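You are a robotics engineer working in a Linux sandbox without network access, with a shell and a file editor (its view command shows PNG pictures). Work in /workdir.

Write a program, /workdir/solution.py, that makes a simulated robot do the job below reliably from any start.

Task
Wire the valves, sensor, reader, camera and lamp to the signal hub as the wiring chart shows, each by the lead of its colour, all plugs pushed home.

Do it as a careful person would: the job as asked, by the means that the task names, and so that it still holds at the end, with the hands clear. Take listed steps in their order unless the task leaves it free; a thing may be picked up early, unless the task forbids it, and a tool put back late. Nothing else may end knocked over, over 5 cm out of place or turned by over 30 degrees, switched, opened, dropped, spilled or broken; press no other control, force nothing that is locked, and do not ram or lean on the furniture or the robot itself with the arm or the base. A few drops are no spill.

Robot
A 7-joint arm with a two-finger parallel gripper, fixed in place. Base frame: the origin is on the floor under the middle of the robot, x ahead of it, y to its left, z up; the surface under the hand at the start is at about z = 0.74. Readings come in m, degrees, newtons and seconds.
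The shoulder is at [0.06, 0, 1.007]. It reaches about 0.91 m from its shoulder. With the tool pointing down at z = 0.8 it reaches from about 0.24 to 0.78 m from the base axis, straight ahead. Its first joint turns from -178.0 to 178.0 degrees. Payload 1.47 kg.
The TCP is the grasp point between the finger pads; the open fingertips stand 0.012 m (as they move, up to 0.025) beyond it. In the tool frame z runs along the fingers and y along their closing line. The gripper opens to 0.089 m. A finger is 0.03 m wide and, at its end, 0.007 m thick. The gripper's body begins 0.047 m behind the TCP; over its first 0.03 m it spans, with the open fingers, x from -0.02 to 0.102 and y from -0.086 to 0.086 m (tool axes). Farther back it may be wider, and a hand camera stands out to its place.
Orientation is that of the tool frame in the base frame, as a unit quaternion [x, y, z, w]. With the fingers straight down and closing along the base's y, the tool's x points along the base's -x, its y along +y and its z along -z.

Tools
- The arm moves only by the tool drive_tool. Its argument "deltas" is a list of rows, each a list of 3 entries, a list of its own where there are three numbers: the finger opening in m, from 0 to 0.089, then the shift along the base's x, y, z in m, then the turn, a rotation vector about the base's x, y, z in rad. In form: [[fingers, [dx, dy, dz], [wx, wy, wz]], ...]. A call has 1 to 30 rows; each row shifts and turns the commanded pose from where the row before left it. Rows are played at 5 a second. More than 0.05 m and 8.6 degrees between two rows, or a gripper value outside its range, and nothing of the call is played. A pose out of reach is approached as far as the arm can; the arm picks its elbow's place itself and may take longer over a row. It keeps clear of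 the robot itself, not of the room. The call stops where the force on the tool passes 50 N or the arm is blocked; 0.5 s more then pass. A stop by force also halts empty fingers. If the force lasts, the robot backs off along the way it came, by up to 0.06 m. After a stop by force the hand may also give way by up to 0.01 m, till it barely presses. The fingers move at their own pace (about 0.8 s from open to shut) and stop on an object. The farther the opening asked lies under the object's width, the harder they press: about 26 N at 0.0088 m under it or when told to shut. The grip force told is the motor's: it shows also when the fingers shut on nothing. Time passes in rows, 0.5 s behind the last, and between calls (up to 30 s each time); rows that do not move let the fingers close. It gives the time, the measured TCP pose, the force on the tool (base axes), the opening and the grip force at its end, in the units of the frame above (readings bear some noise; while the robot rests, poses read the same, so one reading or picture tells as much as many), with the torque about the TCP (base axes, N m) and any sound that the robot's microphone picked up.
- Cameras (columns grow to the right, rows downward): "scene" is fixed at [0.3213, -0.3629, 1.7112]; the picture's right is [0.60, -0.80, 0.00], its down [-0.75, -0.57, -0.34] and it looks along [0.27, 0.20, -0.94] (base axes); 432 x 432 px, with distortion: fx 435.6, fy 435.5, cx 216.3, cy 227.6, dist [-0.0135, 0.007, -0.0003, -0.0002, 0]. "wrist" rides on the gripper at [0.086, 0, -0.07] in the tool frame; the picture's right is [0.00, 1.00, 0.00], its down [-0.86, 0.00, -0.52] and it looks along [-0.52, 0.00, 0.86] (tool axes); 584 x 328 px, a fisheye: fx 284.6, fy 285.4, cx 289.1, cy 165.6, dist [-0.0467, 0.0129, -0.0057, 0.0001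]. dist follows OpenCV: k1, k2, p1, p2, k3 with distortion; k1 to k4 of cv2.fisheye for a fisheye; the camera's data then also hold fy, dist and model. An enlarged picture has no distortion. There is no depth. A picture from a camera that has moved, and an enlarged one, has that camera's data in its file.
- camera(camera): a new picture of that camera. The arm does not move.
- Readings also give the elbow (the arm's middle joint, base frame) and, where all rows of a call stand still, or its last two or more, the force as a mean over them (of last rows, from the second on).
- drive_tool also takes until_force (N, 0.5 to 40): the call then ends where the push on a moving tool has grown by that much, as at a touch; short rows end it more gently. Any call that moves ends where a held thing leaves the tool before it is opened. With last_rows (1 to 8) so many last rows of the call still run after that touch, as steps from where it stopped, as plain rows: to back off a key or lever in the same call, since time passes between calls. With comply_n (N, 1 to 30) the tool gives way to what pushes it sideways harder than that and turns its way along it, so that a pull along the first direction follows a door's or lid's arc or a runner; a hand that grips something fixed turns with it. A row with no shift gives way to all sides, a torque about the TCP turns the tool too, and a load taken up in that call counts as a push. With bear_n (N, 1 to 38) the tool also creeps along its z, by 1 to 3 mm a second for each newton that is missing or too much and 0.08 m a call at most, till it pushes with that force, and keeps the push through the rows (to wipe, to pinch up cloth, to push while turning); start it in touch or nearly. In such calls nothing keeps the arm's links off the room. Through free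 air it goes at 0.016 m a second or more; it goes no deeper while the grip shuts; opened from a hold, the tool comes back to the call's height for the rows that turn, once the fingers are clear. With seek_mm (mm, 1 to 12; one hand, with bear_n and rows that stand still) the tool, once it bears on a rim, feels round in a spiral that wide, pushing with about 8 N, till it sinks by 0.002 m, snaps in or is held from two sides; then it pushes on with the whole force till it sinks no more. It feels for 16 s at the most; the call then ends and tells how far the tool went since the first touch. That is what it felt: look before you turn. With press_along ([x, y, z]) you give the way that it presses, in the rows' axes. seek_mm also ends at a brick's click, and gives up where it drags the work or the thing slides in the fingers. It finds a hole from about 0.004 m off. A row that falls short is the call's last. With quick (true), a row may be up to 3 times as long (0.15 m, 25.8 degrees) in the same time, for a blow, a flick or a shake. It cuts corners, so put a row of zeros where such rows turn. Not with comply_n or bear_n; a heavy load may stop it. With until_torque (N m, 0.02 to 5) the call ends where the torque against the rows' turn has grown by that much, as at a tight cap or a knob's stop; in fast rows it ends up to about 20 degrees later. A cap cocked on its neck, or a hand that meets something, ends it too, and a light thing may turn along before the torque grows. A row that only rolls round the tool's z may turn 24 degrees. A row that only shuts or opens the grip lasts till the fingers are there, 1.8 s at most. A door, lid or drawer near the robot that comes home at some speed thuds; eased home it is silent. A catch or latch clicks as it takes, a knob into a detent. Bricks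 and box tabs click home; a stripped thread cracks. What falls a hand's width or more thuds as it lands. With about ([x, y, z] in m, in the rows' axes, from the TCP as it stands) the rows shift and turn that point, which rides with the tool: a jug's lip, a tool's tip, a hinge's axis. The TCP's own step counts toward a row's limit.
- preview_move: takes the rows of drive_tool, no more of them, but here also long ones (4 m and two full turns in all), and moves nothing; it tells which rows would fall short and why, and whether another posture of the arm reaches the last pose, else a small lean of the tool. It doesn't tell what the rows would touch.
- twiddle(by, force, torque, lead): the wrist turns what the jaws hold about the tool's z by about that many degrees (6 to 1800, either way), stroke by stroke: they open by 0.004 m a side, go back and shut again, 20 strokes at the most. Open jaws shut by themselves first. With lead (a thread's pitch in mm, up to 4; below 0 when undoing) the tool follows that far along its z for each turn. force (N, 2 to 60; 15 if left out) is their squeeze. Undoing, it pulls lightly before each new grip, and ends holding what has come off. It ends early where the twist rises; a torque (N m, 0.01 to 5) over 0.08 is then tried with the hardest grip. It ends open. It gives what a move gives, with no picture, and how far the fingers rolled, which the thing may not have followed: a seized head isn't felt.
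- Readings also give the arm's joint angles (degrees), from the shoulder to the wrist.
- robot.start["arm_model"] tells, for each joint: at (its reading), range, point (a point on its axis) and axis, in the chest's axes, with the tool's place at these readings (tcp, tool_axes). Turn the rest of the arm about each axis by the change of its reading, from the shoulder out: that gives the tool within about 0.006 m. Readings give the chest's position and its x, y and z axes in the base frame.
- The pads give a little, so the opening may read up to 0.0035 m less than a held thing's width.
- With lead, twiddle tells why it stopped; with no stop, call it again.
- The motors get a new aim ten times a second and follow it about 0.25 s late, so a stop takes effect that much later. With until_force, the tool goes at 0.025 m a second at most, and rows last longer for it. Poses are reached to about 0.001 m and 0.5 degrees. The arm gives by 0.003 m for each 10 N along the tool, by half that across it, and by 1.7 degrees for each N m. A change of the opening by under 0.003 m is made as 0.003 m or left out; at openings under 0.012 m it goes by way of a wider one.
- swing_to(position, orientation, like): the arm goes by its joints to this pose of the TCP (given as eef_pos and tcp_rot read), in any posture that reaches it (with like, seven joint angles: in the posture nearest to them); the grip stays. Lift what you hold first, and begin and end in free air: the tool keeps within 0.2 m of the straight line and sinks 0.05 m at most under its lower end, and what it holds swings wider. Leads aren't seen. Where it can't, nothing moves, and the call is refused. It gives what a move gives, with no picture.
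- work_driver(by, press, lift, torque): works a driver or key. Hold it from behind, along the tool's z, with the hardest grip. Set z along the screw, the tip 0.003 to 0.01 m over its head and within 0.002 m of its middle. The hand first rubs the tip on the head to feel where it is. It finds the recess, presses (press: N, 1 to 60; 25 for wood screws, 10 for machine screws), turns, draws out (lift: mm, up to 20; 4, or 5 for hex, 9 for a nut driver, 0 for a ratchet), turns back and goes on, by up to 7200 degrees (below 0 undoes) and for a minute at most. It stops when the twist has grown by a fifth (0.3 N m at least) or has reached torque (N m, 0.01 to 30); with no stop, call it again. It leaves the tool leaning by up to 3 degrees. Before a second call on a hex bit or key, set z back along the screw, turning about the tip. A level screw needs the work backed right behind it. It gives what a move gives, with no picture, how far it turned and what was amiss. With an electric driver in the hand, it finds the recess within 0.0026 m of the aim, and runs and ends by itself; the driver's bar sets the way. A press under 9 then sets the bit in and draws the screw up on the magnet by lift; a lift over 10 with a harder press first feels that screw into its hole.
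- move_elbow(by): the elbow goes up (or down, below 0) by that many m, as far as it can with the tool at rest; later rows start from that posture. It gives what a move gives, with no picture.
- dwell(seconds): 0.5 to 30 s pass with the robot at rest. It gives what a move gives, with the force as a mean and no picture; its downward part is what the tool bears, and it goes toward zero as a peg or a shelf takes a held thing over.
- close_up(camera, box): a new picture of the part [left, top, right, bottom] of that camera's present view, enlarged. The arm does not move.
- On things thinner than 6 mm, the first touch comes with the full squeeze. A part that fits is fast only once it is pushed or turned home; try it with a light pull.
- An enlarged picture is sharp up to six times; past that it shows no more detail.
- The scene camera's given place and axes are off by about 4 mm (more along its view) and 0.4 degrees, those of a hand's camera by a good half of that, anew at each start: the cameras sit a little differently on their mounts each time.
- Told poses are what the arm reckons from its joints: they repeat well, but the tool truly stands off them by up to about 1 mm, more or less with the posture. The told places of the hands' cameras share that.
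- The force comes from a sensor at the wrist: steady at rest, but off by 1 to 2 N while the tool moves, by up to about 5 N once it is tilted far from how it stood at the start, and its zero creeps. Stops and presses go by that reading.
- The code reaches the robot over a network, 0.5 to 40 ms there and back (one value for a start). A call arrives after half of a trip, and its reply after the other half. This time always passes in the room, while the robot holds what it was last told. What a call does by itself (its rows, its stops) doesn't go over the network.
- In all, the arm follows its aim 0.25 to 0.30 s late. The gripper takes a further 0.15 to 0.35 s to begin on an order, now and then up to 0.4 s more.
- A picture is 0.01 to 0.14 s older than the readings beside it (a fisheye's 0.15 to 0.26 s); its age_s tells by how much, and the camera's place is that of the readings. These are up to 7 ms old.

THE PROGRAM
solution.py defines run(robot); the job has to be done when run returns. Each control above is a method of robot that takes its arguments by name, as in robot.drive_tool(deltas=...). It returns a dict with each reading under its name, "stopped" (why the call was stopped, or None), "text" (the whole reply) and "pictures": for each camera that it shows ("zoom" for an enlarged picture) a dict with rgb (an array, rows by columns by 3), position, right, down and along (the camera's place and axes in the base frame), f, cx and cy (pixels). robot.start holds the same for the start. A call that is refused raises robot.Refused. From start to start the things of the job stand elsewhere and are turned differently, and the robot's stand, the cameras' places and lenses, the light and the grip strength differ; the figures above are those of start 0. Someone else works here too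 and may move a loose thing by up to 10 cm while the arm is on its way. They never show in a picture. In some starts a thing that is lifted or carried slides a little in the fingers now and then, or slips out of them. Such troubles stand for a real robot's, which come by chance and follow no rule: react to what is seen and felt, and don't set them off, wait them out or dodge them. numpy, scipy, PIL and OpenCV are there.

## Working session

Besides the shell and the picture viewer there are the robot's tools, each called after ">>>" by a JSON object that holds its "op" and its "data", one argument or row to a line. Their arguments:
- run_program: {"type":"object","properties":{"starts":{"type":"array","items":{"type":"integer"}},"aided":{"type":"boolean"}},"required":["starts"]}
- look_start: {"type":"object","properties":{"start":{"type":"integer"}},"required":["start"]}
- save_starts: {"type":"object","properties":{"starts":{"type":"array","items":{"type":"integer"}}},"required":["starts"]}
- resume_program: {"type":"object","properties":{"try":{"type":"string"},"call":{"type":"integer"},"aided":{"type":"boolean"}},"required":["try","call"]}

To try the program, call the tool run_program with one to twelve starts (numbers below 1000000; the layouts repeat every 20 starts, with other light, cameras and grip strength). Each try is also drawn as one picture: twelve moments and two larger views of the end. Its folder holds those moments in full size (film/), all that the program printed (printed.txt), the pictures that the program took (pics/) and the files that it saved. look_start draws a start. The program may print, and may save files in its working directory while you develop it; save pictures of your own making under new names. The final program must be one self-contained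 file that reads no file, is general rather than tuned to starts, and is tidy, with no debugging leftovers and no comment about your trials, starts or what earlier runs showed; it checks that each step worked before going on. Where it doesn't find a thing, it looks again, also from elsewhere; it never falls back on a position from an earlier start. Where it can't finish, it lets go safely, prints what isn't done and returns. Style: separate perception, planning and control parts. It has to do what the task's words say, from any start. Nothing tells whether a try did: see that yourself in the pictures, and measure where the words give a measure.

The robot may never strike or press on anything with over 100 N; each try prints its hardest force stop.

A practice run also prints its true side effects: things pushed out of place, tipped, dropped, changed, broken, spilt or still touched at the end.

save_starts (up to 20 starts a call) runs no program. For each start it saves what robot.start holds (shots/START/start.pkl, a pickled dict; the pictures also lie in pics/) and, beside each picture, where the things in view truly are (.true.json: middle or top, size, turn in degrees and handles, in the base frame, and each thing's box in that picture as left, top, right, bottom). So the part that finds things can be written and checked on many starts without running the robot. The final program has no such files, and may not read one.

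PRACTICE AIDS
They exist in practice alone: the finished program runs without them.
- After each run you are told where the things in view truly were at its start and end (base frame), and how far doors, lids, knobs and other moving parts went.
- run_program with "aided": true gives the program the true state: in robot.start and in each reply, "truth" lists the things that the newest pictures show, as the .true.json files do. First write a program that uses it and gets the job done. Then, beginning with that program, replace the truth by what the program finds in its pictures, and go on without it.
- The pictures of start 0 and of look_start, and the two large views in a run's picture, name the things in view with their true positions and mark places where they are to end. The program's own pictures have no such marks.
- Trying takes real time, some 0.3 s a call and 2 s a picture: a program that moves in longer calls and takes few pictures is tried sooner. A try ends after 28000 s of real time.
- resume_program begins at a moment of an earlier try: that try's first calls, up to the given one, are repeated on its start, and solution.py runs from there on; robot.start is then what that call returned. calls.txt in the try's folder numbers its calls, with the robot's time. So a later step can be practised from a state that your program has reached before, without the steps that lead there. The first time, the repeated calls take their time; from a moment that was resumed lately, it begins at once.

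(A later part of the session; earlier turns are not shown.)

```bash
cd /workdir && ls && wc -l src/*.py && cat build.sh && cat src/00_head.py src/10_view.py
```

```text
build.sh
dev
pics
runs
shots
solution.py
src
start0
  182 src/00_head.py
   93 src/10_view.py
  133 src/20_rail.py
   96 src/30_chart.py
  184 src/40_plugs.py
  163 src/50_plan.py
  111 src/60_hand.py
  249 src/70_job.py
 1211 total
#!/bin/bash
cd /workdir; cat src/*.py > solution.py
if [ "$1" != final ]; then cat dev/tail.py >> solution.py; fi
if [ -n "$2" ]; then cat "$2" >> solution.py; fi
python -c "import ast;ast.parse(open('solution.py').read())" && wc -l solution.py
"""Wire the devices on the rail to the signal hub as the wiring chart shows.

Perception   finds the sockets, calibrates the hand camera on them, reads the chart and fits a
             model of a plug to its outline, on the table and between the fingers.
Planning     picks the order of the leads, a grip that is clear of everything, and the arm's posture.
Control      moves the hand, takes a plug and pushes it home by force.
The job at the end of the file ties the three together and checks each step.

Lengths are in metres, angles in degrees. Poses are 4 x 4 matrices. A plug's frame lies in the middle
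of its body's front face and a socket's frame in the middle of its mouth; both have x along the
way in and z up.
"""
import functools
import itertools
from dataclasses import dataclass, field

import cv2
import numpy as np
from scipy import ndimage
from scipy.optimize import least_squares, linear_sum_assignment
from scipy.spatial.transform import Rotation

# ======================================================================================
# The parts
# ======================================================================================

TABLE_GUESS = 0.74
SOCKET_HEIGHT = 0.040
HUB_PITCH = 0.040
HUB_PLACES = (2.5 - np.arange(6)) * HUB_PITCH
HOUSING_HEIGHT = 0.082

BODY_LENGTH = 0.032
BODY_HEIGHT = 0.015
BODY_ROUNDING = 0.0029
BOOT_LENGTH = 0.011
BOOT_RADII = (0.0048, 0.0029)
CORD_RADIUS = 0.002

FINGER_REACH = 0.0245
FINGER_HALF_WIDTH = 0.015
WIDE_OPEN = 0.089

HUES = {"red": 357.0, "yellow": 48.0, "green": 138.0, "blue": 221.0, "purple": 268.0}
COLOURS = (*HUES, "black")


@dataclass(frozen=True)
class PlugKind:
    """A kind of plug: the mouth of its socket, the width of its body, the length of its tip."""
    mouth: tuple
    width: float
    tip: float
    keyed: bool


PLUG_KINDS = (
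    PlugKind((0.0065, 0.0065), 0.015, 0.0095, False),
    PlugKind((0.0045, 0.0045), 0.015, 0.0140, False),
    PlugKind((0.0134, 0.0057), 0.019, 0.0090, True),
    PlugKind((0.0131, 0.0092), 0.019, 0.0130, True),
)


@dataclass(eq=False)
class Socket:
    pose: np.ndarray
    kind: PlugKind
    name: str = "a socket"
    filled: bool = False


@dataclass(eq=False)
class Lead:
    """A row of the chart. Its sockets are listed from left to right."""
    colour: str
    sockets: list
    last_seen: list = field(default_factory=list)

    @property
    def kind(self):
        return self.sockets[0].kind

    @property
    def open_sockets(self):
        return [socket for socket in self.sockets if not socket.filled]


@dataclass
class Rail:
    """The row of housings. Its frame lies in their common front face, at the middle of the hub."""
    pose: np.ndarray
    hub: list
    devices: list

    @property
    def sockets(self):
        return self.hub + self.devices

    @property
    def table(self):
        return self.pose[2, 3] - SOCKET_HEIGHT

    @property
    def yaw(self):
        return yaw_of(self.pose)

    @property
    def ends(self):
        places = [self.along(socket.pose) for socket in self.sockets]
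        return min(places) - 0.035, max(places) + 0.035

    def along(self, pose):
        """How far to the left of the hub's middle a pose lies."""
        return (invert(self.pose) @ pose)[1, 3]


class Trouble(Exception):
    """A step did not work."""


# ======================================================================================
# Geometry
# ======================================================================================

def frame(position=(0.0, 0.0, 0.0), rotation=np.eye(3)):
    pose = np.eye(4)
    pose[:3, :3], pose[:3, 3] = rotation, position
    return pose


def shift(x=0.0, y=0.0, z=0.0):
    return frame((x, y, z))


def turn(axis, degrees):
    return frame(rotation=Rotation.from_euler(axis, degrees, degrees=True).as_matrix())


def nudge(vector):
    """The pose of a shift and a rotation vector in radians."""
    return frame(vector[:3], cv2.Rodrigues(np.array(vector[3:], float))[0])


def invert(pose):
    return frame(-pose[:3, :3].T @ pose[:3, 3], pose[:3, :3].T)


def apply(pose, points):
    return np.asarray(points, float) @ pose[:3, :3].T + pose[:3, 3]


def rotation_between(start, end):
    """The rotation vector, in base axes and radians, that turns one pose into the other."""
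    return Rotation.from_matrix(end[:3, :3] @ start[:3, :3].T).as_rotvec()


def distance(a, b):
    return float(np.linalg.norm(a[:3, 3] - b[:3, 3]))


def yaw_of(pose):
    return float(np.degrees(np.arctan2(pose[1, 0], pose[0, 0])))


def level(position, yaw):
    return frame(position) @ turn("z", yaw)


def leaning(lean):
    """The tool in a level frame: fingers down, camera behind, the wrist leaning back."""
    return turn("y", 180.0 - lean)


def lean_of(tool):
    return float(np.degrees(np.arctan2(tool[2, 0], -tool[2, 2])))


def grid(*axes):
    return np.stack(np.meshgrid(*axes, indexing="ij"), -1).reshape(-1, len(axes))


# ======================================================================================
# Perception: pictures
# ======================================================================================

class View:
    """A picture and the camera that took it. mount_error corrects the camera's told pose."""

    def __init__(self, picture, mount_error=np.zeros(6), balance=np.ones(3)):
        self.rgb = picture["rgb"].astype(np.float32) * np.float32(balance)
        axes = np.array([picture["right"], picture["down"], picture["along"]], float).T
        self.told = frame(picture["position"], Rotation.from_matrix(axes).as_matrix())
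        self.pose = self.told @ nudge(mount_error)
        self.focal = np.array([picture["f"], picture.get("fy", picture["f"])], float)
        self.centre = np.array([picture["cx"], picture["cy"]], float)
        self.fisheye = np.array(picture["dist"], float) if picture.get("model") == "fisheye" else None
        self.size = np.array(self.rgb.shape[1::-1])

    def smooth(self):
        return blur(self.rgb, 1.0)

    def scale(self, pose):
        """Pixels to a metre at a place."""
        return self.focal[0] / distance(self.pose, pose)

    def project(self, points, pose=None):
        pose = self.pose if pose is None else pose
        local = (np.asarray(points, float) - pose[:3, 3]) @ pose[:3, :3]
        if self.fisheye is None:
            return local[..., :2] / np.maximum(local[..., 2:], 1e-6) * self.focal + self.centre
        radius = np.hypot(local[..., 0], local[..., 1]) + 1e-12
        angle = np.arctan2(radius, local[..., 2])
        bent = angle * np.polyval([*self.fisheye[::-1], 1.0], np.minimum(angle, 1.3) ** 2)
        return local[..., :2] * (bent / radius)[..., None] * self.focal + self.centre

    def shows(self, pixels, margin=1.0):
        inside = ((pixels >= margin) & (pixels <= self.size - 1 - margin)).all(-1)
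        if self.fisheye is not None:
            inside &= np.linalg.norm((pixels - self.centre) / self.focal, axis=-1) < 0.95
        return inside

    def detail(self, plane, half_width, half_height):
        """Pixels to a metre on a patch of the y-z plane of a pose; none unless all of it shows."""
        corners = [(0.0, y * half_width, z * half_height) for y, z in ((1, 1), (1, -1), (-1, -1), (-1, 1))]
        pixels = self.project(apply(plane, corners))
        area = cv2.contourArea(np.float32(pixels)) * self.shows(pixels).all()
        return np.sqrt(area / (4 * half_width * half_height))

    def resample(self, plane, columns, rows):
        """The picture as it would look on the y-z plane of a pose, and which of its pixels are seen."""
        y, z = np.meshgrid(columns, rows)
        pixels = self.project(apply(plane, np.stack([np.zeros_like(y), y, z], -1)))
        return sample(self.rgb, pixels), self.shows(pixels)


def sample(image, pixels):
    pixels = np.asarray(pixels, np.float32)
    return cv2.remap(image, pixels[..., 0], pixels[..., 1], cv2.INTER_LINEAR, borderMode=cv2.BORDER_REPLICATE)


def blur(image, sigma):
    return cv2.GaussianBlur(image, (0, 0), sigma)


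def disc(diameter):
    size = int(diameter) | 1
    return cv2.getStructuringElement(cv2.MORPH_ELLIPSE, (size, size))


def ramp(value, low, high):
    return np.clip((value - low) / (high - low), 0.0, 1.0).astype(np.float32)


def hue_likeness(rgb):
    """For each bright colour, how much each pixel looks like it, from 0 to 1."""
    hue, saturation, value = cv2.split(cv2.cvtColor(np.float32(rgb) / 255, cv2.COLOR_RGB2HSV))
    vivid = ramp(saturation * value / (value + 0.04), 0.24, 0.40)
    return {name: vivid * ramp(np.abs((hue - centre + 180) % 360 - 180), 28.0, 18.0)
            for name, centre in HUES.items()}


def colour_likeness(rgb, span):
    """hue_likeness plus black: dark against what lies within span pixels, and cooler than a shadow."""
    likeness = hue_likeness(rgb)
    grey = rgb.mean(-1)
    window = np.ones((int(span) | 1,) * 2, np.uint8)
    ground = cv2.morphologyEx(blur(grey, 1.0), cv2.MORPH_CLOSE, window)
    cool = (rgb[..., 2] - rgb[..., 0]) / (grey + 10)
    dark = ramp(grey / (ground + 1) - 1.2 * np.clip(cool, -0.1, 0.2), 0.62, 0.42)
    likeness["black"] = dark * (1 - np.max(list(likeness.values()), axis=0))
    return likeness
```

```bash
cd /workdir && cat src/20_rail.py src/30_chart.py
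```

```text
# ======================================================================================
# Perception: the sockets and the camera's mount
# ======================================================================================

def spot_contrast(grey, reach_across, reach_up):
    """How much darker each pixel is than the darkest place on a ring around it (a logarithm)."""
    grey = np.log(grey + 8.0)
    ring = [np.roll(grey, (round(j * reach_up), round(i * reach_across)), (0, 1))
            for i, j in itertools.product((-1, -0.5, 0, 0.5, 1), repeat=2) if max(abs(i), abs(j)) == 1]
    return np.min(ring, axis=0) - grey


def find_hub(view):
    """The rough frame of the hub: an even row of dark spots at the height of the sockets."""
    step = 0.001
    across, ahead = np.arange(0.45, -0.45, -step), np.arange(0.6, 0.12, -step)
    heading = np.degrees(np.arctan2(view.pose[1, 2], view.pose[0, 2]))
    plane = level([*view.pose[:2, 3], TABLE_GUESS + SOCKET_HEIGHT], heading)
    rgb, seen = view.resample(plane @ turn("y", 90), across, ahead)
    contrast = spot_contrast(blur(rgb.mean(-1), 1.0), 11, 10) * seen
    contrast = np.clip(cv2.dilate(contrast, np.ones((3, 5), np.uint8)), -0.6, 0.6)
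    best_score, best = 0.22, None
    for yaw in np.arange(-15, 15.1, 1.0):
        offsets = apply(turn("z", yaw), np.outer(HUB_PLACES / step, [0, 1, 0]))
        spots = np.array([np.roll(contrast, (round(x), round(y)), (0, 1)) for x, y, _ in offsets])
        score = (spots.mean(0) + spots.min(0)) / 2
        if score.max() > best_score:
            row, column = ndimage.center_of_mass(largest_blob(score > 0.9 * score.max()))
            best_score, best = score.max(), plane @ level((ahead[0] - row * step, across[0] - column * step, 0), yaw)
    return best


def largest_blob(mask):
    labels, _ = ndimage.label(mask)
    return labels == 1 + np.argmax(np.bincount(labels.ravel())[1:])


def measure_mouth(view, guess, slack=0.004):
    """The pose and size of the dark mouth of a socket, in the plane of the guess, or None."""
    step = 0.00015
    across, up = np.arange(0.009 + slack, -0.009 - slack, -step), np.arange(0.0065 + slack, -0.0065 - slack, -step)
    rgb, seen = view.resample(guess, across, up)
    if not seen.all() or view.detail(guess, 0.005, 0.005) < 1000:
        return None
    grey = blur(rgb.mean(-1), 1.0)
    pale = np.percentile(grey[np.abs(up) < 0.007][:, np.abs(across) < 0.009], 85)
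    for share in (0.60, 0.68, 0.50):
        labels, _ = ndimage.label(grey < share * pale)
        rim = set(np.concatenate([labels[0], labels[-1], labels[:, 0], labels[:, -1]]))
        for index in np.argsort(-np.bincount(labels.ravel()))[:6]:
            if index == 0 or index in rim:
                continue
            blob = ndimage.binary_fill_holes(labels == index)
            rows, columns = np.nonzero(blob)
            size = np.array([np.ptp(columns) + 1, np.ptp(rows) + 1]) * step
            place = np.array([across[0] - columns.mean() * step, up[0] - rows.mean() * step])
            solid = blob.sum() * step ** 2 / size.prod() > 0.68
            if solid and (np.abs(place) < slack).all() and misfit(size, kind_of(size)) < 0.002:
                return guess @ shift(0.0, *place), size
    return None


def misfit(size, kind):
    return float(np.linalg.norm(np.subtract(size, kind.mouth)))


def kind_of(size):
    return min(PLUG_KINDS, key=lambda kind: misfit(size, kind))


def scan_face(view, face, span=0.22):
    """The mouths that a view shows along the line of sockets, as (pose, size)."""
    step = 0.0005
    middle = (invert(face) @ view.pose)[1, 3]
    across, up = np.arange(middle + span, middle - span, -step), np.arange(0.012, -0.012, -step)
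    rgb, seen = view.resample(face, across, up)
    contrast = spot_contrast(blur(rgb.mean(-1), 1.2), 20, 13) * seen
    score = contrast[np.abs(up) < 0.003].max(0)
    labels, count = ndimage.label(score > 0.25)
    places = ndimage.mean(across, labels, range(1, count + 1))
    mouths = [measure_mouth(view, face @ shift(y=place), 0.005) for place in places]
    return [mouth for mouth in mouths if mouth is not None]


def adjust_bundle(views, sightings, face, places):
    """The camera's mount error, the face's frame and the sockets' places along it that explain
    the sightings (view number, socket number, pixel) best. Each view's told pose may be a little off."""
    count = len(places)

    def unpack(values):
        ahead, up, yaw = values[6:9]
        moved = face @ nudge([ahead, 0, up, 0, 0, yaw])
        return values[:6], moved, values[9:9 + count], values[9 + count:].reshape(-1, 6)

    def residuals(values):
        mount, moved, along, slips = unpack(values)
        points = apply(moved, np.outer(along, [0, 1, 0]))
        pixels = [view.project(points, view.told @ nudge(mount + slip)) for view, slip in zip(views, slips)]
        misses = [(pixels[i][j] - pixel) / 0.2 for i, j, pixel in sightings]
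        return np.concatenate([*misses, (slips / np.repeat([0.0003, 0.0006], 3)).ravel(),
                               mount / np.repeat([0.004, 0.008], 3), (along - places) / 0.05])

    start = np.concatenate([np.zeros(9), places, np.zeros(6 * len(views))])
    result = least_squares(residuals, start, x_scale=0.001, loss="soft_l1", f_scale=2.0, max_nfev=40)
    return unpack(result.x)[:3]


def calibrate(views, face, places):
    """Measure the mouths near their places in all views, and correct the views, the face and the places.
    Gives the mount error, the face, the places and the kinds of the sockets."""
    for slack in (0.008, 0.003):
        sightings, sizes = [], [[] for _ in places]
        for (i, view), (j, place) in itertools.product(enumerate(views), enumerate(places)):
            mouth = measure_mouth(view, face @ shift(y=place), slack)
            if mouth is not None:
                sightings.append((i, j, view.project(mouth[0][:3, 3])))
                sizes[j].append((view.detail(mouth[0], 0.005, 0.005), tuple(mouth[1])))
        if len({i for i, _, _ in sightings}) < 4:
            raise Trouble("too few pictures show the sockets")
        mount, face, places = adjust_bundle(views, sightings, face, np.array(places))
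        for view in views:
            view.pose = view.told @ nudge(mount)
    kinds = [kind_of(max(seen)[1]) if seen else None for seen in sizes]
    return mount, face, places, kinds


def white_balance(view, face):
    """Gains that make the pale band around the hub's sockets neutral."""
    rgb, _ = view.resample(face, np.arange(-2, 3) * HUB_PITCH, np.linspace(-0.005, 0.005, 9))
    band = np.median(rgb.reshape(-1, 3), axis=0)
    return band.mean() / band


# ======================================================================================
# Perception: the chart
# ======================================================================================

CHART_STEP = 0.0006
CHART_LEAN = 20.0
LABEL_STEP = 0.0004


def read_chart(view, rail):
    """The chart's rows as (colour, pictures of the words on the left, picture of the number on the right)."""
    plane = rail.pose @ shift(0.09, 0.0, 0.04) @ turn("y", CHART_LEAN)
    rgb, seen = view.resample(plane, np.arange(0.23, -0.23, -CHART_STEP), np.arange(0.28, -0.04, -CHART_STEP))
    paper = cv2.morphologyEx(blur(rgb.mean(-1), 1.0), cv2.MORPH_CLOSE, np.ones((41, 41), np.uint8))
    ink = np.clip(1 - rgb.min(-1) / (paper + 1), 0, 1) * seen
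    labels, _ = ndimage.label(ink > 0.42)
    marks = [(columns.start, columns.stop, rows.start, rows.stop) for rows, columns in ndimage.find_objects(labels)]
    solid = cv2.morphologyEx(np.uint8(labels > 0), cv2.MORPH_OPEN, disc(0.008 / CHART_STEP))
    hues = hue_likeness(rgb)
    rows = []
    for left, right, top, bottom in sorted(marks, key=lambda mark: mark[2]):
        blocks, count = ndimage.label(solid[top:bottom, left:right])
        if count != 2 or not 0.08 < (right - left) * CHART_STEP < 0.22 or (bottom - top) * CHART_STEP > 0.035:
            continue
        shares = {name: hues[name][top:bottom, left:right][blocks > 0].mean() for name in HUES}
        colour = max(shares, key=shares.get) if max(shares.values()) > 0.4 else "black"
        middle = top + np.nonzero(blocks)[0].mean()
        letters = [mark for mark in marks
                   if mark[2] < middle < mark[3] and 0.007 < (mark[3] - mark[2]) * CHART_STEP < 0.028]
        device = words_beside(letters, left, -1)
        hub = words_beside(letters, right, 1)
        if device and len(hub) == 2:
            rows.append((colour, [cut_out(ink, word) for word in device], cut_out(ink, hub[-1])))
    return rows


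def words_beside(letters, edge, direction):
    """The boxes of the words that run on from a column, to the left (-1) or to the right (1)."""
    near, far = (0, 1) if direction > 0 else (1, 0)
    words = []
    for letter in sorted(letters, key=lambda mark: direction * mark[near]):
        gap, height = direction * (letter[near] - edge), letter[3] - letter[2]
        if direction * (letter[far] - edge) <= 0:
            continue
        if words and gap > 1.2 * height:
            break
        if not words or gap > 0.36 * height:
            words.append([])
        words[-1].append(letter)
        edge = letter[far]
    return [(min(m[0] for m in word), max(m[1] for m in word), min(m[2] for m in word), max(m[3] for m in word))
            for word in words]


def cut_out(ink, box, margin=2):
    return ink[max(box[2] - margin, 0):box[3] + margin, max(box[0] - margin, 0):box[1] + margin]


def label_above(views, socket):
    """The lettering above a socket, from the view that shows it best."""
    view = max(views, key=lambda view: view.detail(socket.pose @ shift(z=0.024), 0.045, 0.017))
    rgb, _ = view.resample(socket.pose, np.arange(0.056, -0.056, -LABEL_STEP), np.arange(0.041, 0.007, -LABEL_STEP))
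    return rgb.mean(-1)


def word_match(word, label, reach):
    """How well a word of the chart shows in a label, at most reach from its middle, light or dark."""
    best = 0.0
    for height, squeeze in itertools.product(np.arange(0.008, 0.0145, 0.0008), np.arange(0.76, 1.3, 0.04)):
        rows = round(height / LABEL_STEP)
        columns = round(rows * squeeze * word.shape[1] / word.shape[0])
        if columns < label.shape[1]:
            pattern = cv2.resize(word, (columns, rows), interpolation=cv2.INTER_AREA)
            match = np.abs(cv2.matchTemplate(label, pattern, cv2.TM_CCOEFF_NORMED))
            offsets = np.abs(np.arange(match.shape[1]) - (match.shape[1] - 1) / 2) * LABEL_STEP
            best = max(best, match[:, offsets <= reach].max())
    return best


def match_chart(rows, rail, views):
    """The leads: each row's words and number are looked up in the lettering above the sockets."""
    labels = {socket: label_above(views, socket) for socket in rail.sockets}
    names = np.array([[np.mean([word_match(word, labels[socket], 0.026) for word in words])
                       for socket in rail.devices] for _, words, _ in rows])
    numbers = np.array([[word_match(number, labels[socket], 0.005) for socket in rail.hub] for _, _, number in rows])
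    (_, devices), (_, ports) = (linear_sum_assignment(match, maximize=True) for match in (names, numbers))
    leads = []
    for i, (colour, _, _) in enumerate(rows):
        device, port = rail.devices[devices[i]], rail.hub[ports[i]]
        if min(names[i, devices[i]], numbers[i, ports[i]]) < 0.45 or device.kind != port.kind:
            raise Trouble(f"the chart's {colour} row matches no pair of sockets")
        device.name = f"the {colour} lead's device"
        leads.append(Lead(colour, sorted([device, port], key=lambda socket: -rail.along(socket.pose))))
    return leads
```

```bash
cd /workdir && cat src/40_plugs.py src/50_plan.py
```

```text
# ======================================================================================
# Perception: the plugs
# ======================================================================================

MAP_STEP = 0.001
FINGERS_RISE = 0.11
ON_TABLE = (0.004, 0.004, 0.002, 4.0, 4.0, 10.0)
IN_HAND = (0.002, 0.0005, 0.002, 1.0, 5.0, 1.0)
IN_SOCKET = (0.004, 0.001, 0.0004, 1.0, 1.0, 1.0)


@functools.cache
def plug_parts(width):
    """A plug's body, boot and first bit of cord, each as points whose convex hull it is."""
    a, b = grid(*[np.linspace(0, np.pi / 2, 6)] * 2).T
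    corner = BODY_ROUNDING * np.stack([np.cos(a) * np.cos(b), np.cos(a) * np.sin(b), np.sin(a)], -1)
    half = np.array([BODY_LENGTH, width, BODY_HEIGHT]) / 2
    body = (grid(*[(-1, 1)] * 3)[:, None] * (half - BODY_ROUNDING + corner)).reshape(-1, 3) - [half[0], 0, 0]
    angles = np.linspace(0, 2 * np.pi, 24, endpoint=False)

    def ring(back, radius):
        return np.stack([np.full_like(angles, -back), radius * np.cos(angles), radius * np.sin(angles)], -1)

    end = BODY_LENGTH + BOOT_LENGTH
    boot = np.vstack([ring(BODY_LENGTH, BOOT_RADII[0]), ring(end, BOOT_RADII[1])])
    return body, boot, np.vstack([ring(end, CORD_RADIUS), ring(end + 0.008, CORD_RADIUS)])


class TableMap:
    """A view laid flat on the table, at the height of a lying plug's axis, and the colours in it."""

    def __init__(self, view, rail):
        self.view, self.rail = view, rail
        self.plane = rail.pose @ shift(z=BODY_HEIGHT / 2 - SOCKET_HEIGHT)
        self.camera = (invert(self.plane) @ view.pose)[:3, 3]
        self.corner = np.array([self.camera[1] + 0.35, 0.08])
        across, ahead = (self.corner[i] - np.arange(0, size, MAP_STEP) for i, size in enumerate((0.7, 0.52)))
        y, x = np.meshgrid(across, ahead)
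        pixels = view.project(apply(self.plane, np.stack([x, y, np.zeros_like(x)], -1)))
        low, high = rail.ends
        housings = (x > -0.007) & (y > low - 0.03) & (y < high + 0.03)
        rise = (pixels[..., 1] - view.centre[1]) / view.focal[1]
        self.seen = view.shows(pixels) & ~housings & (rise < FINGERS_RISE)
        rgb = sample(view.rgb, pixels)
        table = np.median(rgb[self.seen], axis=0) + 1
        self.rgb = rgb * (table.mean() / table)
        self.likeness = {name: like * self.seen for name, like in colour_likeness(self.rgb, 0.06 / MAP_STEP).items()}

    def cells(self, points):
        """Where in the map points show, as (column, row)."""
        local = apply(invert(self.plane), points)
        flat = self.camera + (local - self.camera) * self.camera[2] / (self.camera[2] - local[..., 2:])
        return (self.corner - flat[..., [1, 0]]) / MAP_STEP

    def pose_at(self, cell, yaw):
        y, x = self.corner - np.asarray(cell) * MAP_STEP
        return self.plane @ level((x, y, 0.0), yaw)

    def pattern(self, cell, yaw, width, radius=42):
        """Weights for a plug with its body's middle at a cell: positive on it, negative around it."""
        pose = self.pose_at(cell, yaw) @ shift(BODY_LENGTH / 2)
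        body, boot, cord = masks = np.zeros((3, 2 * radius + 1, 2 * radius + 1), np.uint8)
        for mask, part in zip(masks, plug_parts(width)):
            corners = np.int32(16 * (self.cells(apply(pose, part)) - cell + radius))
            cv2.fillConvexPoly(mask, cv2.convexHull(corners), 1, shift=4)
        whole = body | boot | cord
        inside = cv2.erode(whole, disc(3)) * (1.0 + 2.0 * (1 - body))
        around = cv2.dilate(body | boot, disc(11)) & ~cv2.dilate(whole, disc(3))
        return np.float32(inside / inside.sum() - around / around.sum())

    def find_plugs(self, colour, width):
        """The loose plugs of a colour, the clearest first."""
        like = self.likeness[colour]
        labels, count = ndimage.label(cv2.morphologyEx(np.uint8(like > 0.4), cv2.MORPH_OPEN, disc(9)))
        padded = np.pad(like, 60)
        found = []
        for rows, columns in ndimage.find_objects(labels):
            if max(rows.stop - rows.start, columns.stop - columns.start) > 110:
                continue
            middle = np.array([columns.start + columns.stop, rows.start + rows.stop]) // 2
            patch = padded[rows.start + 8:rows.stop + 112, columns.start + 8:columns.stop + 112]
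            yaws = np.arange(-180, 180, 6)
            scores = np.array([cv2.matchTemplate(patch, self.pattern(middle, yaw, width), cv2.TM_CCORR) for yaw in yaws])
            best = scores.max(0)
            for row, column in np.argwhere((best == cv2.dilate(best, disc(11))) & (best > 0.45)):
                cell = (columns.start - 10 + column, rows.start - 10 + row)
                found.append((best[row, column], self.pose_at(cell, yaws[scores[:, row, column].argmax()])))
        plugs = []
        for score, pose in sorted(found, key=lambda entry: -entry[0]):
            if all(distance(pose, other) > 0.013 for _, other in plugs):
                plugs.append((score, pose))
        return [(score, pose @ shift(BODY_LENGTH / 2)) for score, pose in plugs]


def outline(view, pose, width):
    """Points of the plug, in its own frame, that lie on its outline in a view, and the normals there."""
    parts = plug_parts(width)
    flats = [np.float32(view.project(apply(pose, part))) for part in parts]
    hulls = [cv2.convexHull(flat, returnPoints=False)[:, 0] for flat in flats]
    spacing = 0.0007 * view.scale(pose)
    points, normals = [], []
    for i in (0, 1):
        ring = np.append(hulls[i], hulls[i][0])
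        lengths = np.append(0, np.cumsum(np.linalg.norm(np.diff(flats[i][ring], axis=0), axis=1)))
        marks = np.arange(0, lengths[-1], spacing)
        spots, pixels = (np.stack([np.interp(marks, lengths, axis) for axis in data[ring].T], -1)
                         for data in (parts[i], flats[i]))
        tangents = np.roll(pixels, -1, 0) - np.roll(pixels, 1, 0)
        clear = [all(cv2.pointPolygonTest(flats[j][hulls[j]], tuple(pixel), True) < -spacing
                     for j in range(3) if j != i) for pixel in pixels]
        points.append(spots[clear])
        normals.append((tangents[:, ::-1] * [1, -1] / np.linalg.norm(tangents, axis=1)[:, None])[clear])
    return np.vstack(points), np.vstack(normals)


def find_edges(view, colour, pixels, normals, reach):
    """Along each normal, the strongest edge within reach pixels at which the colour ends, and its strength."""
    steps = np.arange(-np.ceil(reach) - 3, np.ceil(reach) + 3.1, 0.5)
    profiles = sample(view.smooth, pixels[:, None] + normals[:, None] * steps[:, None])
    slope = np.gradient(np.sqrt(profiles), axis=1)[:, 6:-6]
    size = np.linalg.norm(slope, axis=2)
    if colour in HUES:
        like = hue_likeness(profiles)[colour]
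        strength = size * np.clip(like[:, :-12] - like[:, 12:], 0.05, 1.0)
    else:
        strength = size * np.where(slope.sum(2) > 0, 1.0, 0.5)
    best = np.clip(strength.argmax(1), 1, size.shape[1] - 2)
    before, peak, after = (size[np.arange(len(best)), best + i] for i in (-1, 0, 1))
    between = np.clip((after - before) / np.maximum(4 * peak - 2 * (before + after), 1e-6), -1, 1)
    offsets = steps[6:-6][best] + 0.5 * between
    return pixels + normals * offsets[:, None], strength.max(1) * view.shows(pixels)


def fit_plug(views, guess, colour, width, spread, start=np.zeros(6)):
    """The plug's pose that fits its outline in the views, and the share of the outline that is borne out.
    spread tells how far from the guess it may be, along and about its own axes."""
    sigmas = np.array([*spread[:3], *np.radians(spread[3:])])
    change = np.array(start, float)
    for reach in (0.003, 0.002, 0.0012, 0.0008, 0.0005, 0.0005):
        pose = guess @ nudge(change)
        slopes, misses, trust = [], [], []
        for view in views:
            points, normals = outline(view, pose, width)
            scale = view.scale(pose)
            pixels = view.project(apply(pose, points))
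            edges, strength = find_edges(view, colour, pixels, normals, max(reach * scale, 1.5))
            moved = [view.project(apply(guess @ nudge(change + 1e-5 * axis), points)) for axis in np.eye(6)]
            slopes.append((((moved - pixels) * normals).sum(-1) / (1e-5 * scale)).T)
            misses.append(((edges - pixels) * normals).sum(-1) / scale)
            trust.append(ramp(strength, 0.03, 0.2))
        slopes, misses, trust = map(np.concatenate, (slopes, misses, trust))
        step = np.zeros(6)
        for _ in range(6):
            tolerance = 0.3 * reach
            weights = trust / (1 + ((misses - slopes @ step) / tolerance) ** 2) / (3 * tolerance) ** 2
            normal = slopes.T @ (slopes * weights[:, None]) + np.diag(sigmas ** -2)
            step = np.linalg.solve(normal, slopes.T @ (weights * misses) - change / sigmas ** 2)
        change += step
    return guess @ nudge(change), float(np.mean(trust * (np.abs(misses - slopes @ step) < 0.0003)))


def fit_held_plug(view, guess, colour, width):
    """fit_plug for a plug between the fingers, which may have slid or tipped in them."""
    starts = [(0, 0, up, 0, np.radians(pitch), 0)
              for up, pitch in itertools.product((0, -0.003, 0.003, -0.007, -0.011), (0, -12, 12))]
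    fits = [fit_plug([view], guess, colour, width, IN_HAND, start) for start in starts]
    return max(fits, key=lambda fit: fit[1])


class Clutter:
    """Where something lies on or hangs over the table: at the places that no view shows as bare."""

    def __init__(self, maps):
        self.maps = maps

    def at(self, points, colours=COLOURS):
        readings = []
        for table_map in self.maps:
            cells = table_map.cells(points)[None]
            like = np.max([sample(table_map.likeness[colour], cells)[0] for colour in colours], axis=0)
            readings.append(np.where(sample(np.float32(table_map.seen), cells)[0] > 0.99, like, np.nan))
        return np.nan_to_num(np.fmin.reduce(readings))


# ======================================================================================
# Planning
# ======================================================================================

ELBOW_RIGHT = (-85, 65, 85, 120, -80, 55, -130)
ELBOW_LEFT = (85, 65, -85, 120, 80, 55, 130)
TIP_CLEARANCE = 0.0018
LEANS = (0, 5, 10, 15, 20, 25, 30)
BODY_GRIPS = (0.0195, 0.025, 0.030, 0.035)
TOW_GRIPS = (0.047, 0.055, 0.065)
GAPS = (0.006, 0.0035, 0.0018)


@dataclass
class Grip:
    """The tool's pose around a plug, the opening to come down with, and how bad the choice is."""
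    tool: np.ndarray
    opening: float
    cost: float


def block(low, high, step):
    return grid(*[np.linspace(a, b, int(np.ceil((b - a) / step)) + 1) for a, b in zip(low, high)])


@functools.cache
def gripper_points(opening):
    """Points that fill the gripper, in the tool's frame."""
    inner = opening / 2
    half = np.vstack([
        block((-FINGER_HALF_WIDTH, inner, 0.016), (FINGER_HALF_WIDTH, inner + 0.007, FINGER_REACH), 0.005),
        block((-FINGER_HALF_WIDTH, inner, -0.015), (FINGER_HALF_WIDTH, inner + 0.012, 0.016), 0.007),
        block((-0.012, inner, -0.030), (0.012, inner + 0.026, -0.015), 0.013),
        block((-0.020, 0.0, -0.047), (0.020, 0.065, -0.030), 0.02),
        block((-0.028, 0.0, -0.120), (0.028, 0.050, -0.047), 0.028),
        block((-0.058, 0.0, -0.120), (-0.030, 0.018, -0.080), 0.02),
        block((0.070, 0.0, -0.100), (0.107, 0.045, -0.067), 0.04)])
    return np.vstack([half, half * [1, -1, 1]])


def plug_boxes(pose, width):
    """A plug as obstacles, each a frame with a low and a high corner."""
    half, boot = BODY_HEIGHT / 2, BOOT_RADII[0] - 0.001
    return [(pose, (-BODY_LENGTH, -width / 2, -half), (0.0, width / 2, half)),
            (pose, (-BODY_LENGTH - BOOT_LENGTH, -boot, -boot), (-BODY_LENGTH, boot, boot))]


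def rail_boxes(rail, but=None):
    """The housings, what may stand on the devices, the chart behind them and the plugs that are in."""
    floor = rail.pose @ shift(z=-SOCKET_HEIGHT)
    low, high = rail.ends
    boxes = [(floor, (0.0, low - 0.02, 0.0), (0.2, high + 0.02, HOUSING_HEIGHT)),
             (floor, (0.065, low, 0.0), (0.3, high, 0.2))]
    boxes += [(socket.pose, (0.008, -0.035, 0.0), (0.1, 0.035, 0.125)) for socket in rail.devices]
    for socket in rail.sockets:
        if socket.filled and socket is not but:
            boxes += plug_boxes(socket.pose, socket.kind.width)
    return boxes


def clearance(tool, opening, boxes):
    """The least distance between the gripper and the obstacles, below zero where they overlap."""
    points = gripper_points(round(opening, 4))
    least = np.inf
    for pose, low, high in boxes:
        if distance(pose, tool) < 0.15 + np.linalg.norm(np.subtract(high, low)):
            local = apply(invert(pose) @ tool, points)
            least = min(least, np.maximum(low - local, local - high).max(1).min())
    return least


def least_lean(point):
    """The lean that the arm needs to get the tool out to a place."""
    return float(np.interp(np.hypot(point[0], point[1]), (0.74, 0.83), (0.0, 22.0)))


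def bearing(point):
    return float(np.degrees(np.arctan2(point[1], point[0])))


def twist_of(tool):
    """How far the hand is turned to the right of the line from the base, which the last joint has to bear."""
    return (bearing(tool[:3, 3]) - yaw_of(tool @ turn("z", 90)) + 270) % 360 - 180


def choose_posture(tools, present):
    """The side for the elbow that leaves the last joint room for all these poses."""
    twists = [twist_of(tool) for tool in tools]
    room = {ELBOW_RIGHT: min(twists) + 20, ELBOW_LEFT: 20 - max(twists)}
    return present if room.get(present, 0) > 7 else max(room, key=room.get)


def tool_around(plug, table, back, lean, side=0.0):
    """The tool with its fingertips on both sides of a plug, their middle this far back from its front."""
    flat = level(plug[:3, 3], yaw_of(plug))
    underside = apply(plug, [-min(back, BODY_LENGTH), 0, 0])[2] - BODY_HEIGHT / 2
    lowest = max(table + TIP_CLEARANCE, underside + 0.0005)
    height = lowest + FINGER_HALF_WIDTH * np.sin(np.radians(lean)) - flat[2, 3]
    return flat @ shift(-back, side, height) @ leaning(lean) @ shift(z=-FINGER_REACH)


def contact_share(tool, plug):
    """How much of the flat of the plug's side the pads cover."""
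    flat = BODY_HEIGHT / 2 - BODY_ROUNDING
    side = block((BODY_ROUNDING - BODY_LENGTH, 0, -flat), (-BODY_ROUNDING, 0, flat), 0.001)
    local = apply(invert(tool) @ plug, side)
    return float(np.mean((np.abs(local[:, 0]) < FINGER_HALF_WIDTH) & (local[:, 2] < FINGER_REACH - 0.001)))


def in_the_way(tool, plug, width, opening, clutter):
    """How much clutter the fingers would meet on their way down and together, from 0 to about 1."""
    middle = (invert(tool) @ plug)[1, 3]
    outer = opening / 2 + 0.008
    worst = 0.0
    for sign in (-1, 1):
        across = sign * np.linspace(sign * middle + width / 2 + 0.0025, outer, 7)
        along, up = np.linspace(-1, 1, 17) * (FINGER_HALF_WIDTH + 0.001), np.arange(0.002, -0.03, -0.003)
        points = apply(tool, grid(along, across, FINGER_REACH + up))
        worst += np.sort(clutter.at(points))[-30:].mean()
    return worst


def plan_grips(plug, lead, socket, rail, boxes, clutter):
    """The grips by which a lying plug can be taken and pushed into a socket, the best first."""
    width, grips = lead.kind.width, []
    fixed = rail_boxes(rail, but=socket)
    for back, lean in itertools.product(BODY_GRIPS, LEANS):
        tool = tool_around(plug, rail.table, back, lean)
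        seated = socket.pose @ invert(plug) @ tool
        share = contact_share(tool, plug)
        if share < 0.25 or lean < max(least_lean(tool[:3, 3]), least_lean(seated[:3, 3])):
            continue
        if clearance(seated, width + RELEASE_GAP, fixed) < 0.002:
            continue
        for left, right in itertools.product(GAPS, repeat=2):
            tool, opening = tool_around(plug, rail.table, back, lean, (left - right) / 2), width + left + right
            room = clearance(tool, opening, boxes)
            if room > 0.0:
                cost = (0.5 * (1 - share) + 0.01 * abs(lean - 17) + 0.0005 / min(left, right, room + 0.0005)
                        + 0.0001 / max(left, right) + 2.0 * in_the_way(tool, plug, width, opening, clutter))
                grips.append(Grip(tool, opening, cost))
    return sorted(grips, key=lambda grip: grip.cost)


def choose_lead(leads, rail):
    """The lead whose cord will come to lie over the fewest plugs that are still to be taken."""
    def trouble(order):
        return sum(covered_by[a][b] for a, b in itertools.combinations(order, 2))

    covered_by = {lead: {other: sum(rail.along(lead.sockets[1].pose) - 0.015 < rail.along(plug)
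                                    < rail.along(lead.sockets[0].pose) + 0.015 for plug in other.last_seen)
                         for other in leads} for lead in leads}
    return min(itertools.permutations(leads), key=trouble)


def pairings(lead, plugs, rail):
    """Which plug may go to which socket, the longest way first: the cord then opens out, and the
    other plug stays where it lies. The left plug belongs to the left socket."""
    plugs = sorted(plugs, key=lambda plug: -rail.along(plug))
    pairs = zip(plugs, lead.open_sockets)
    return sorted(pairs, key=lambda pair: -abs(rail.along(pair[0]) - rail.along(pair[1].pose)))
```

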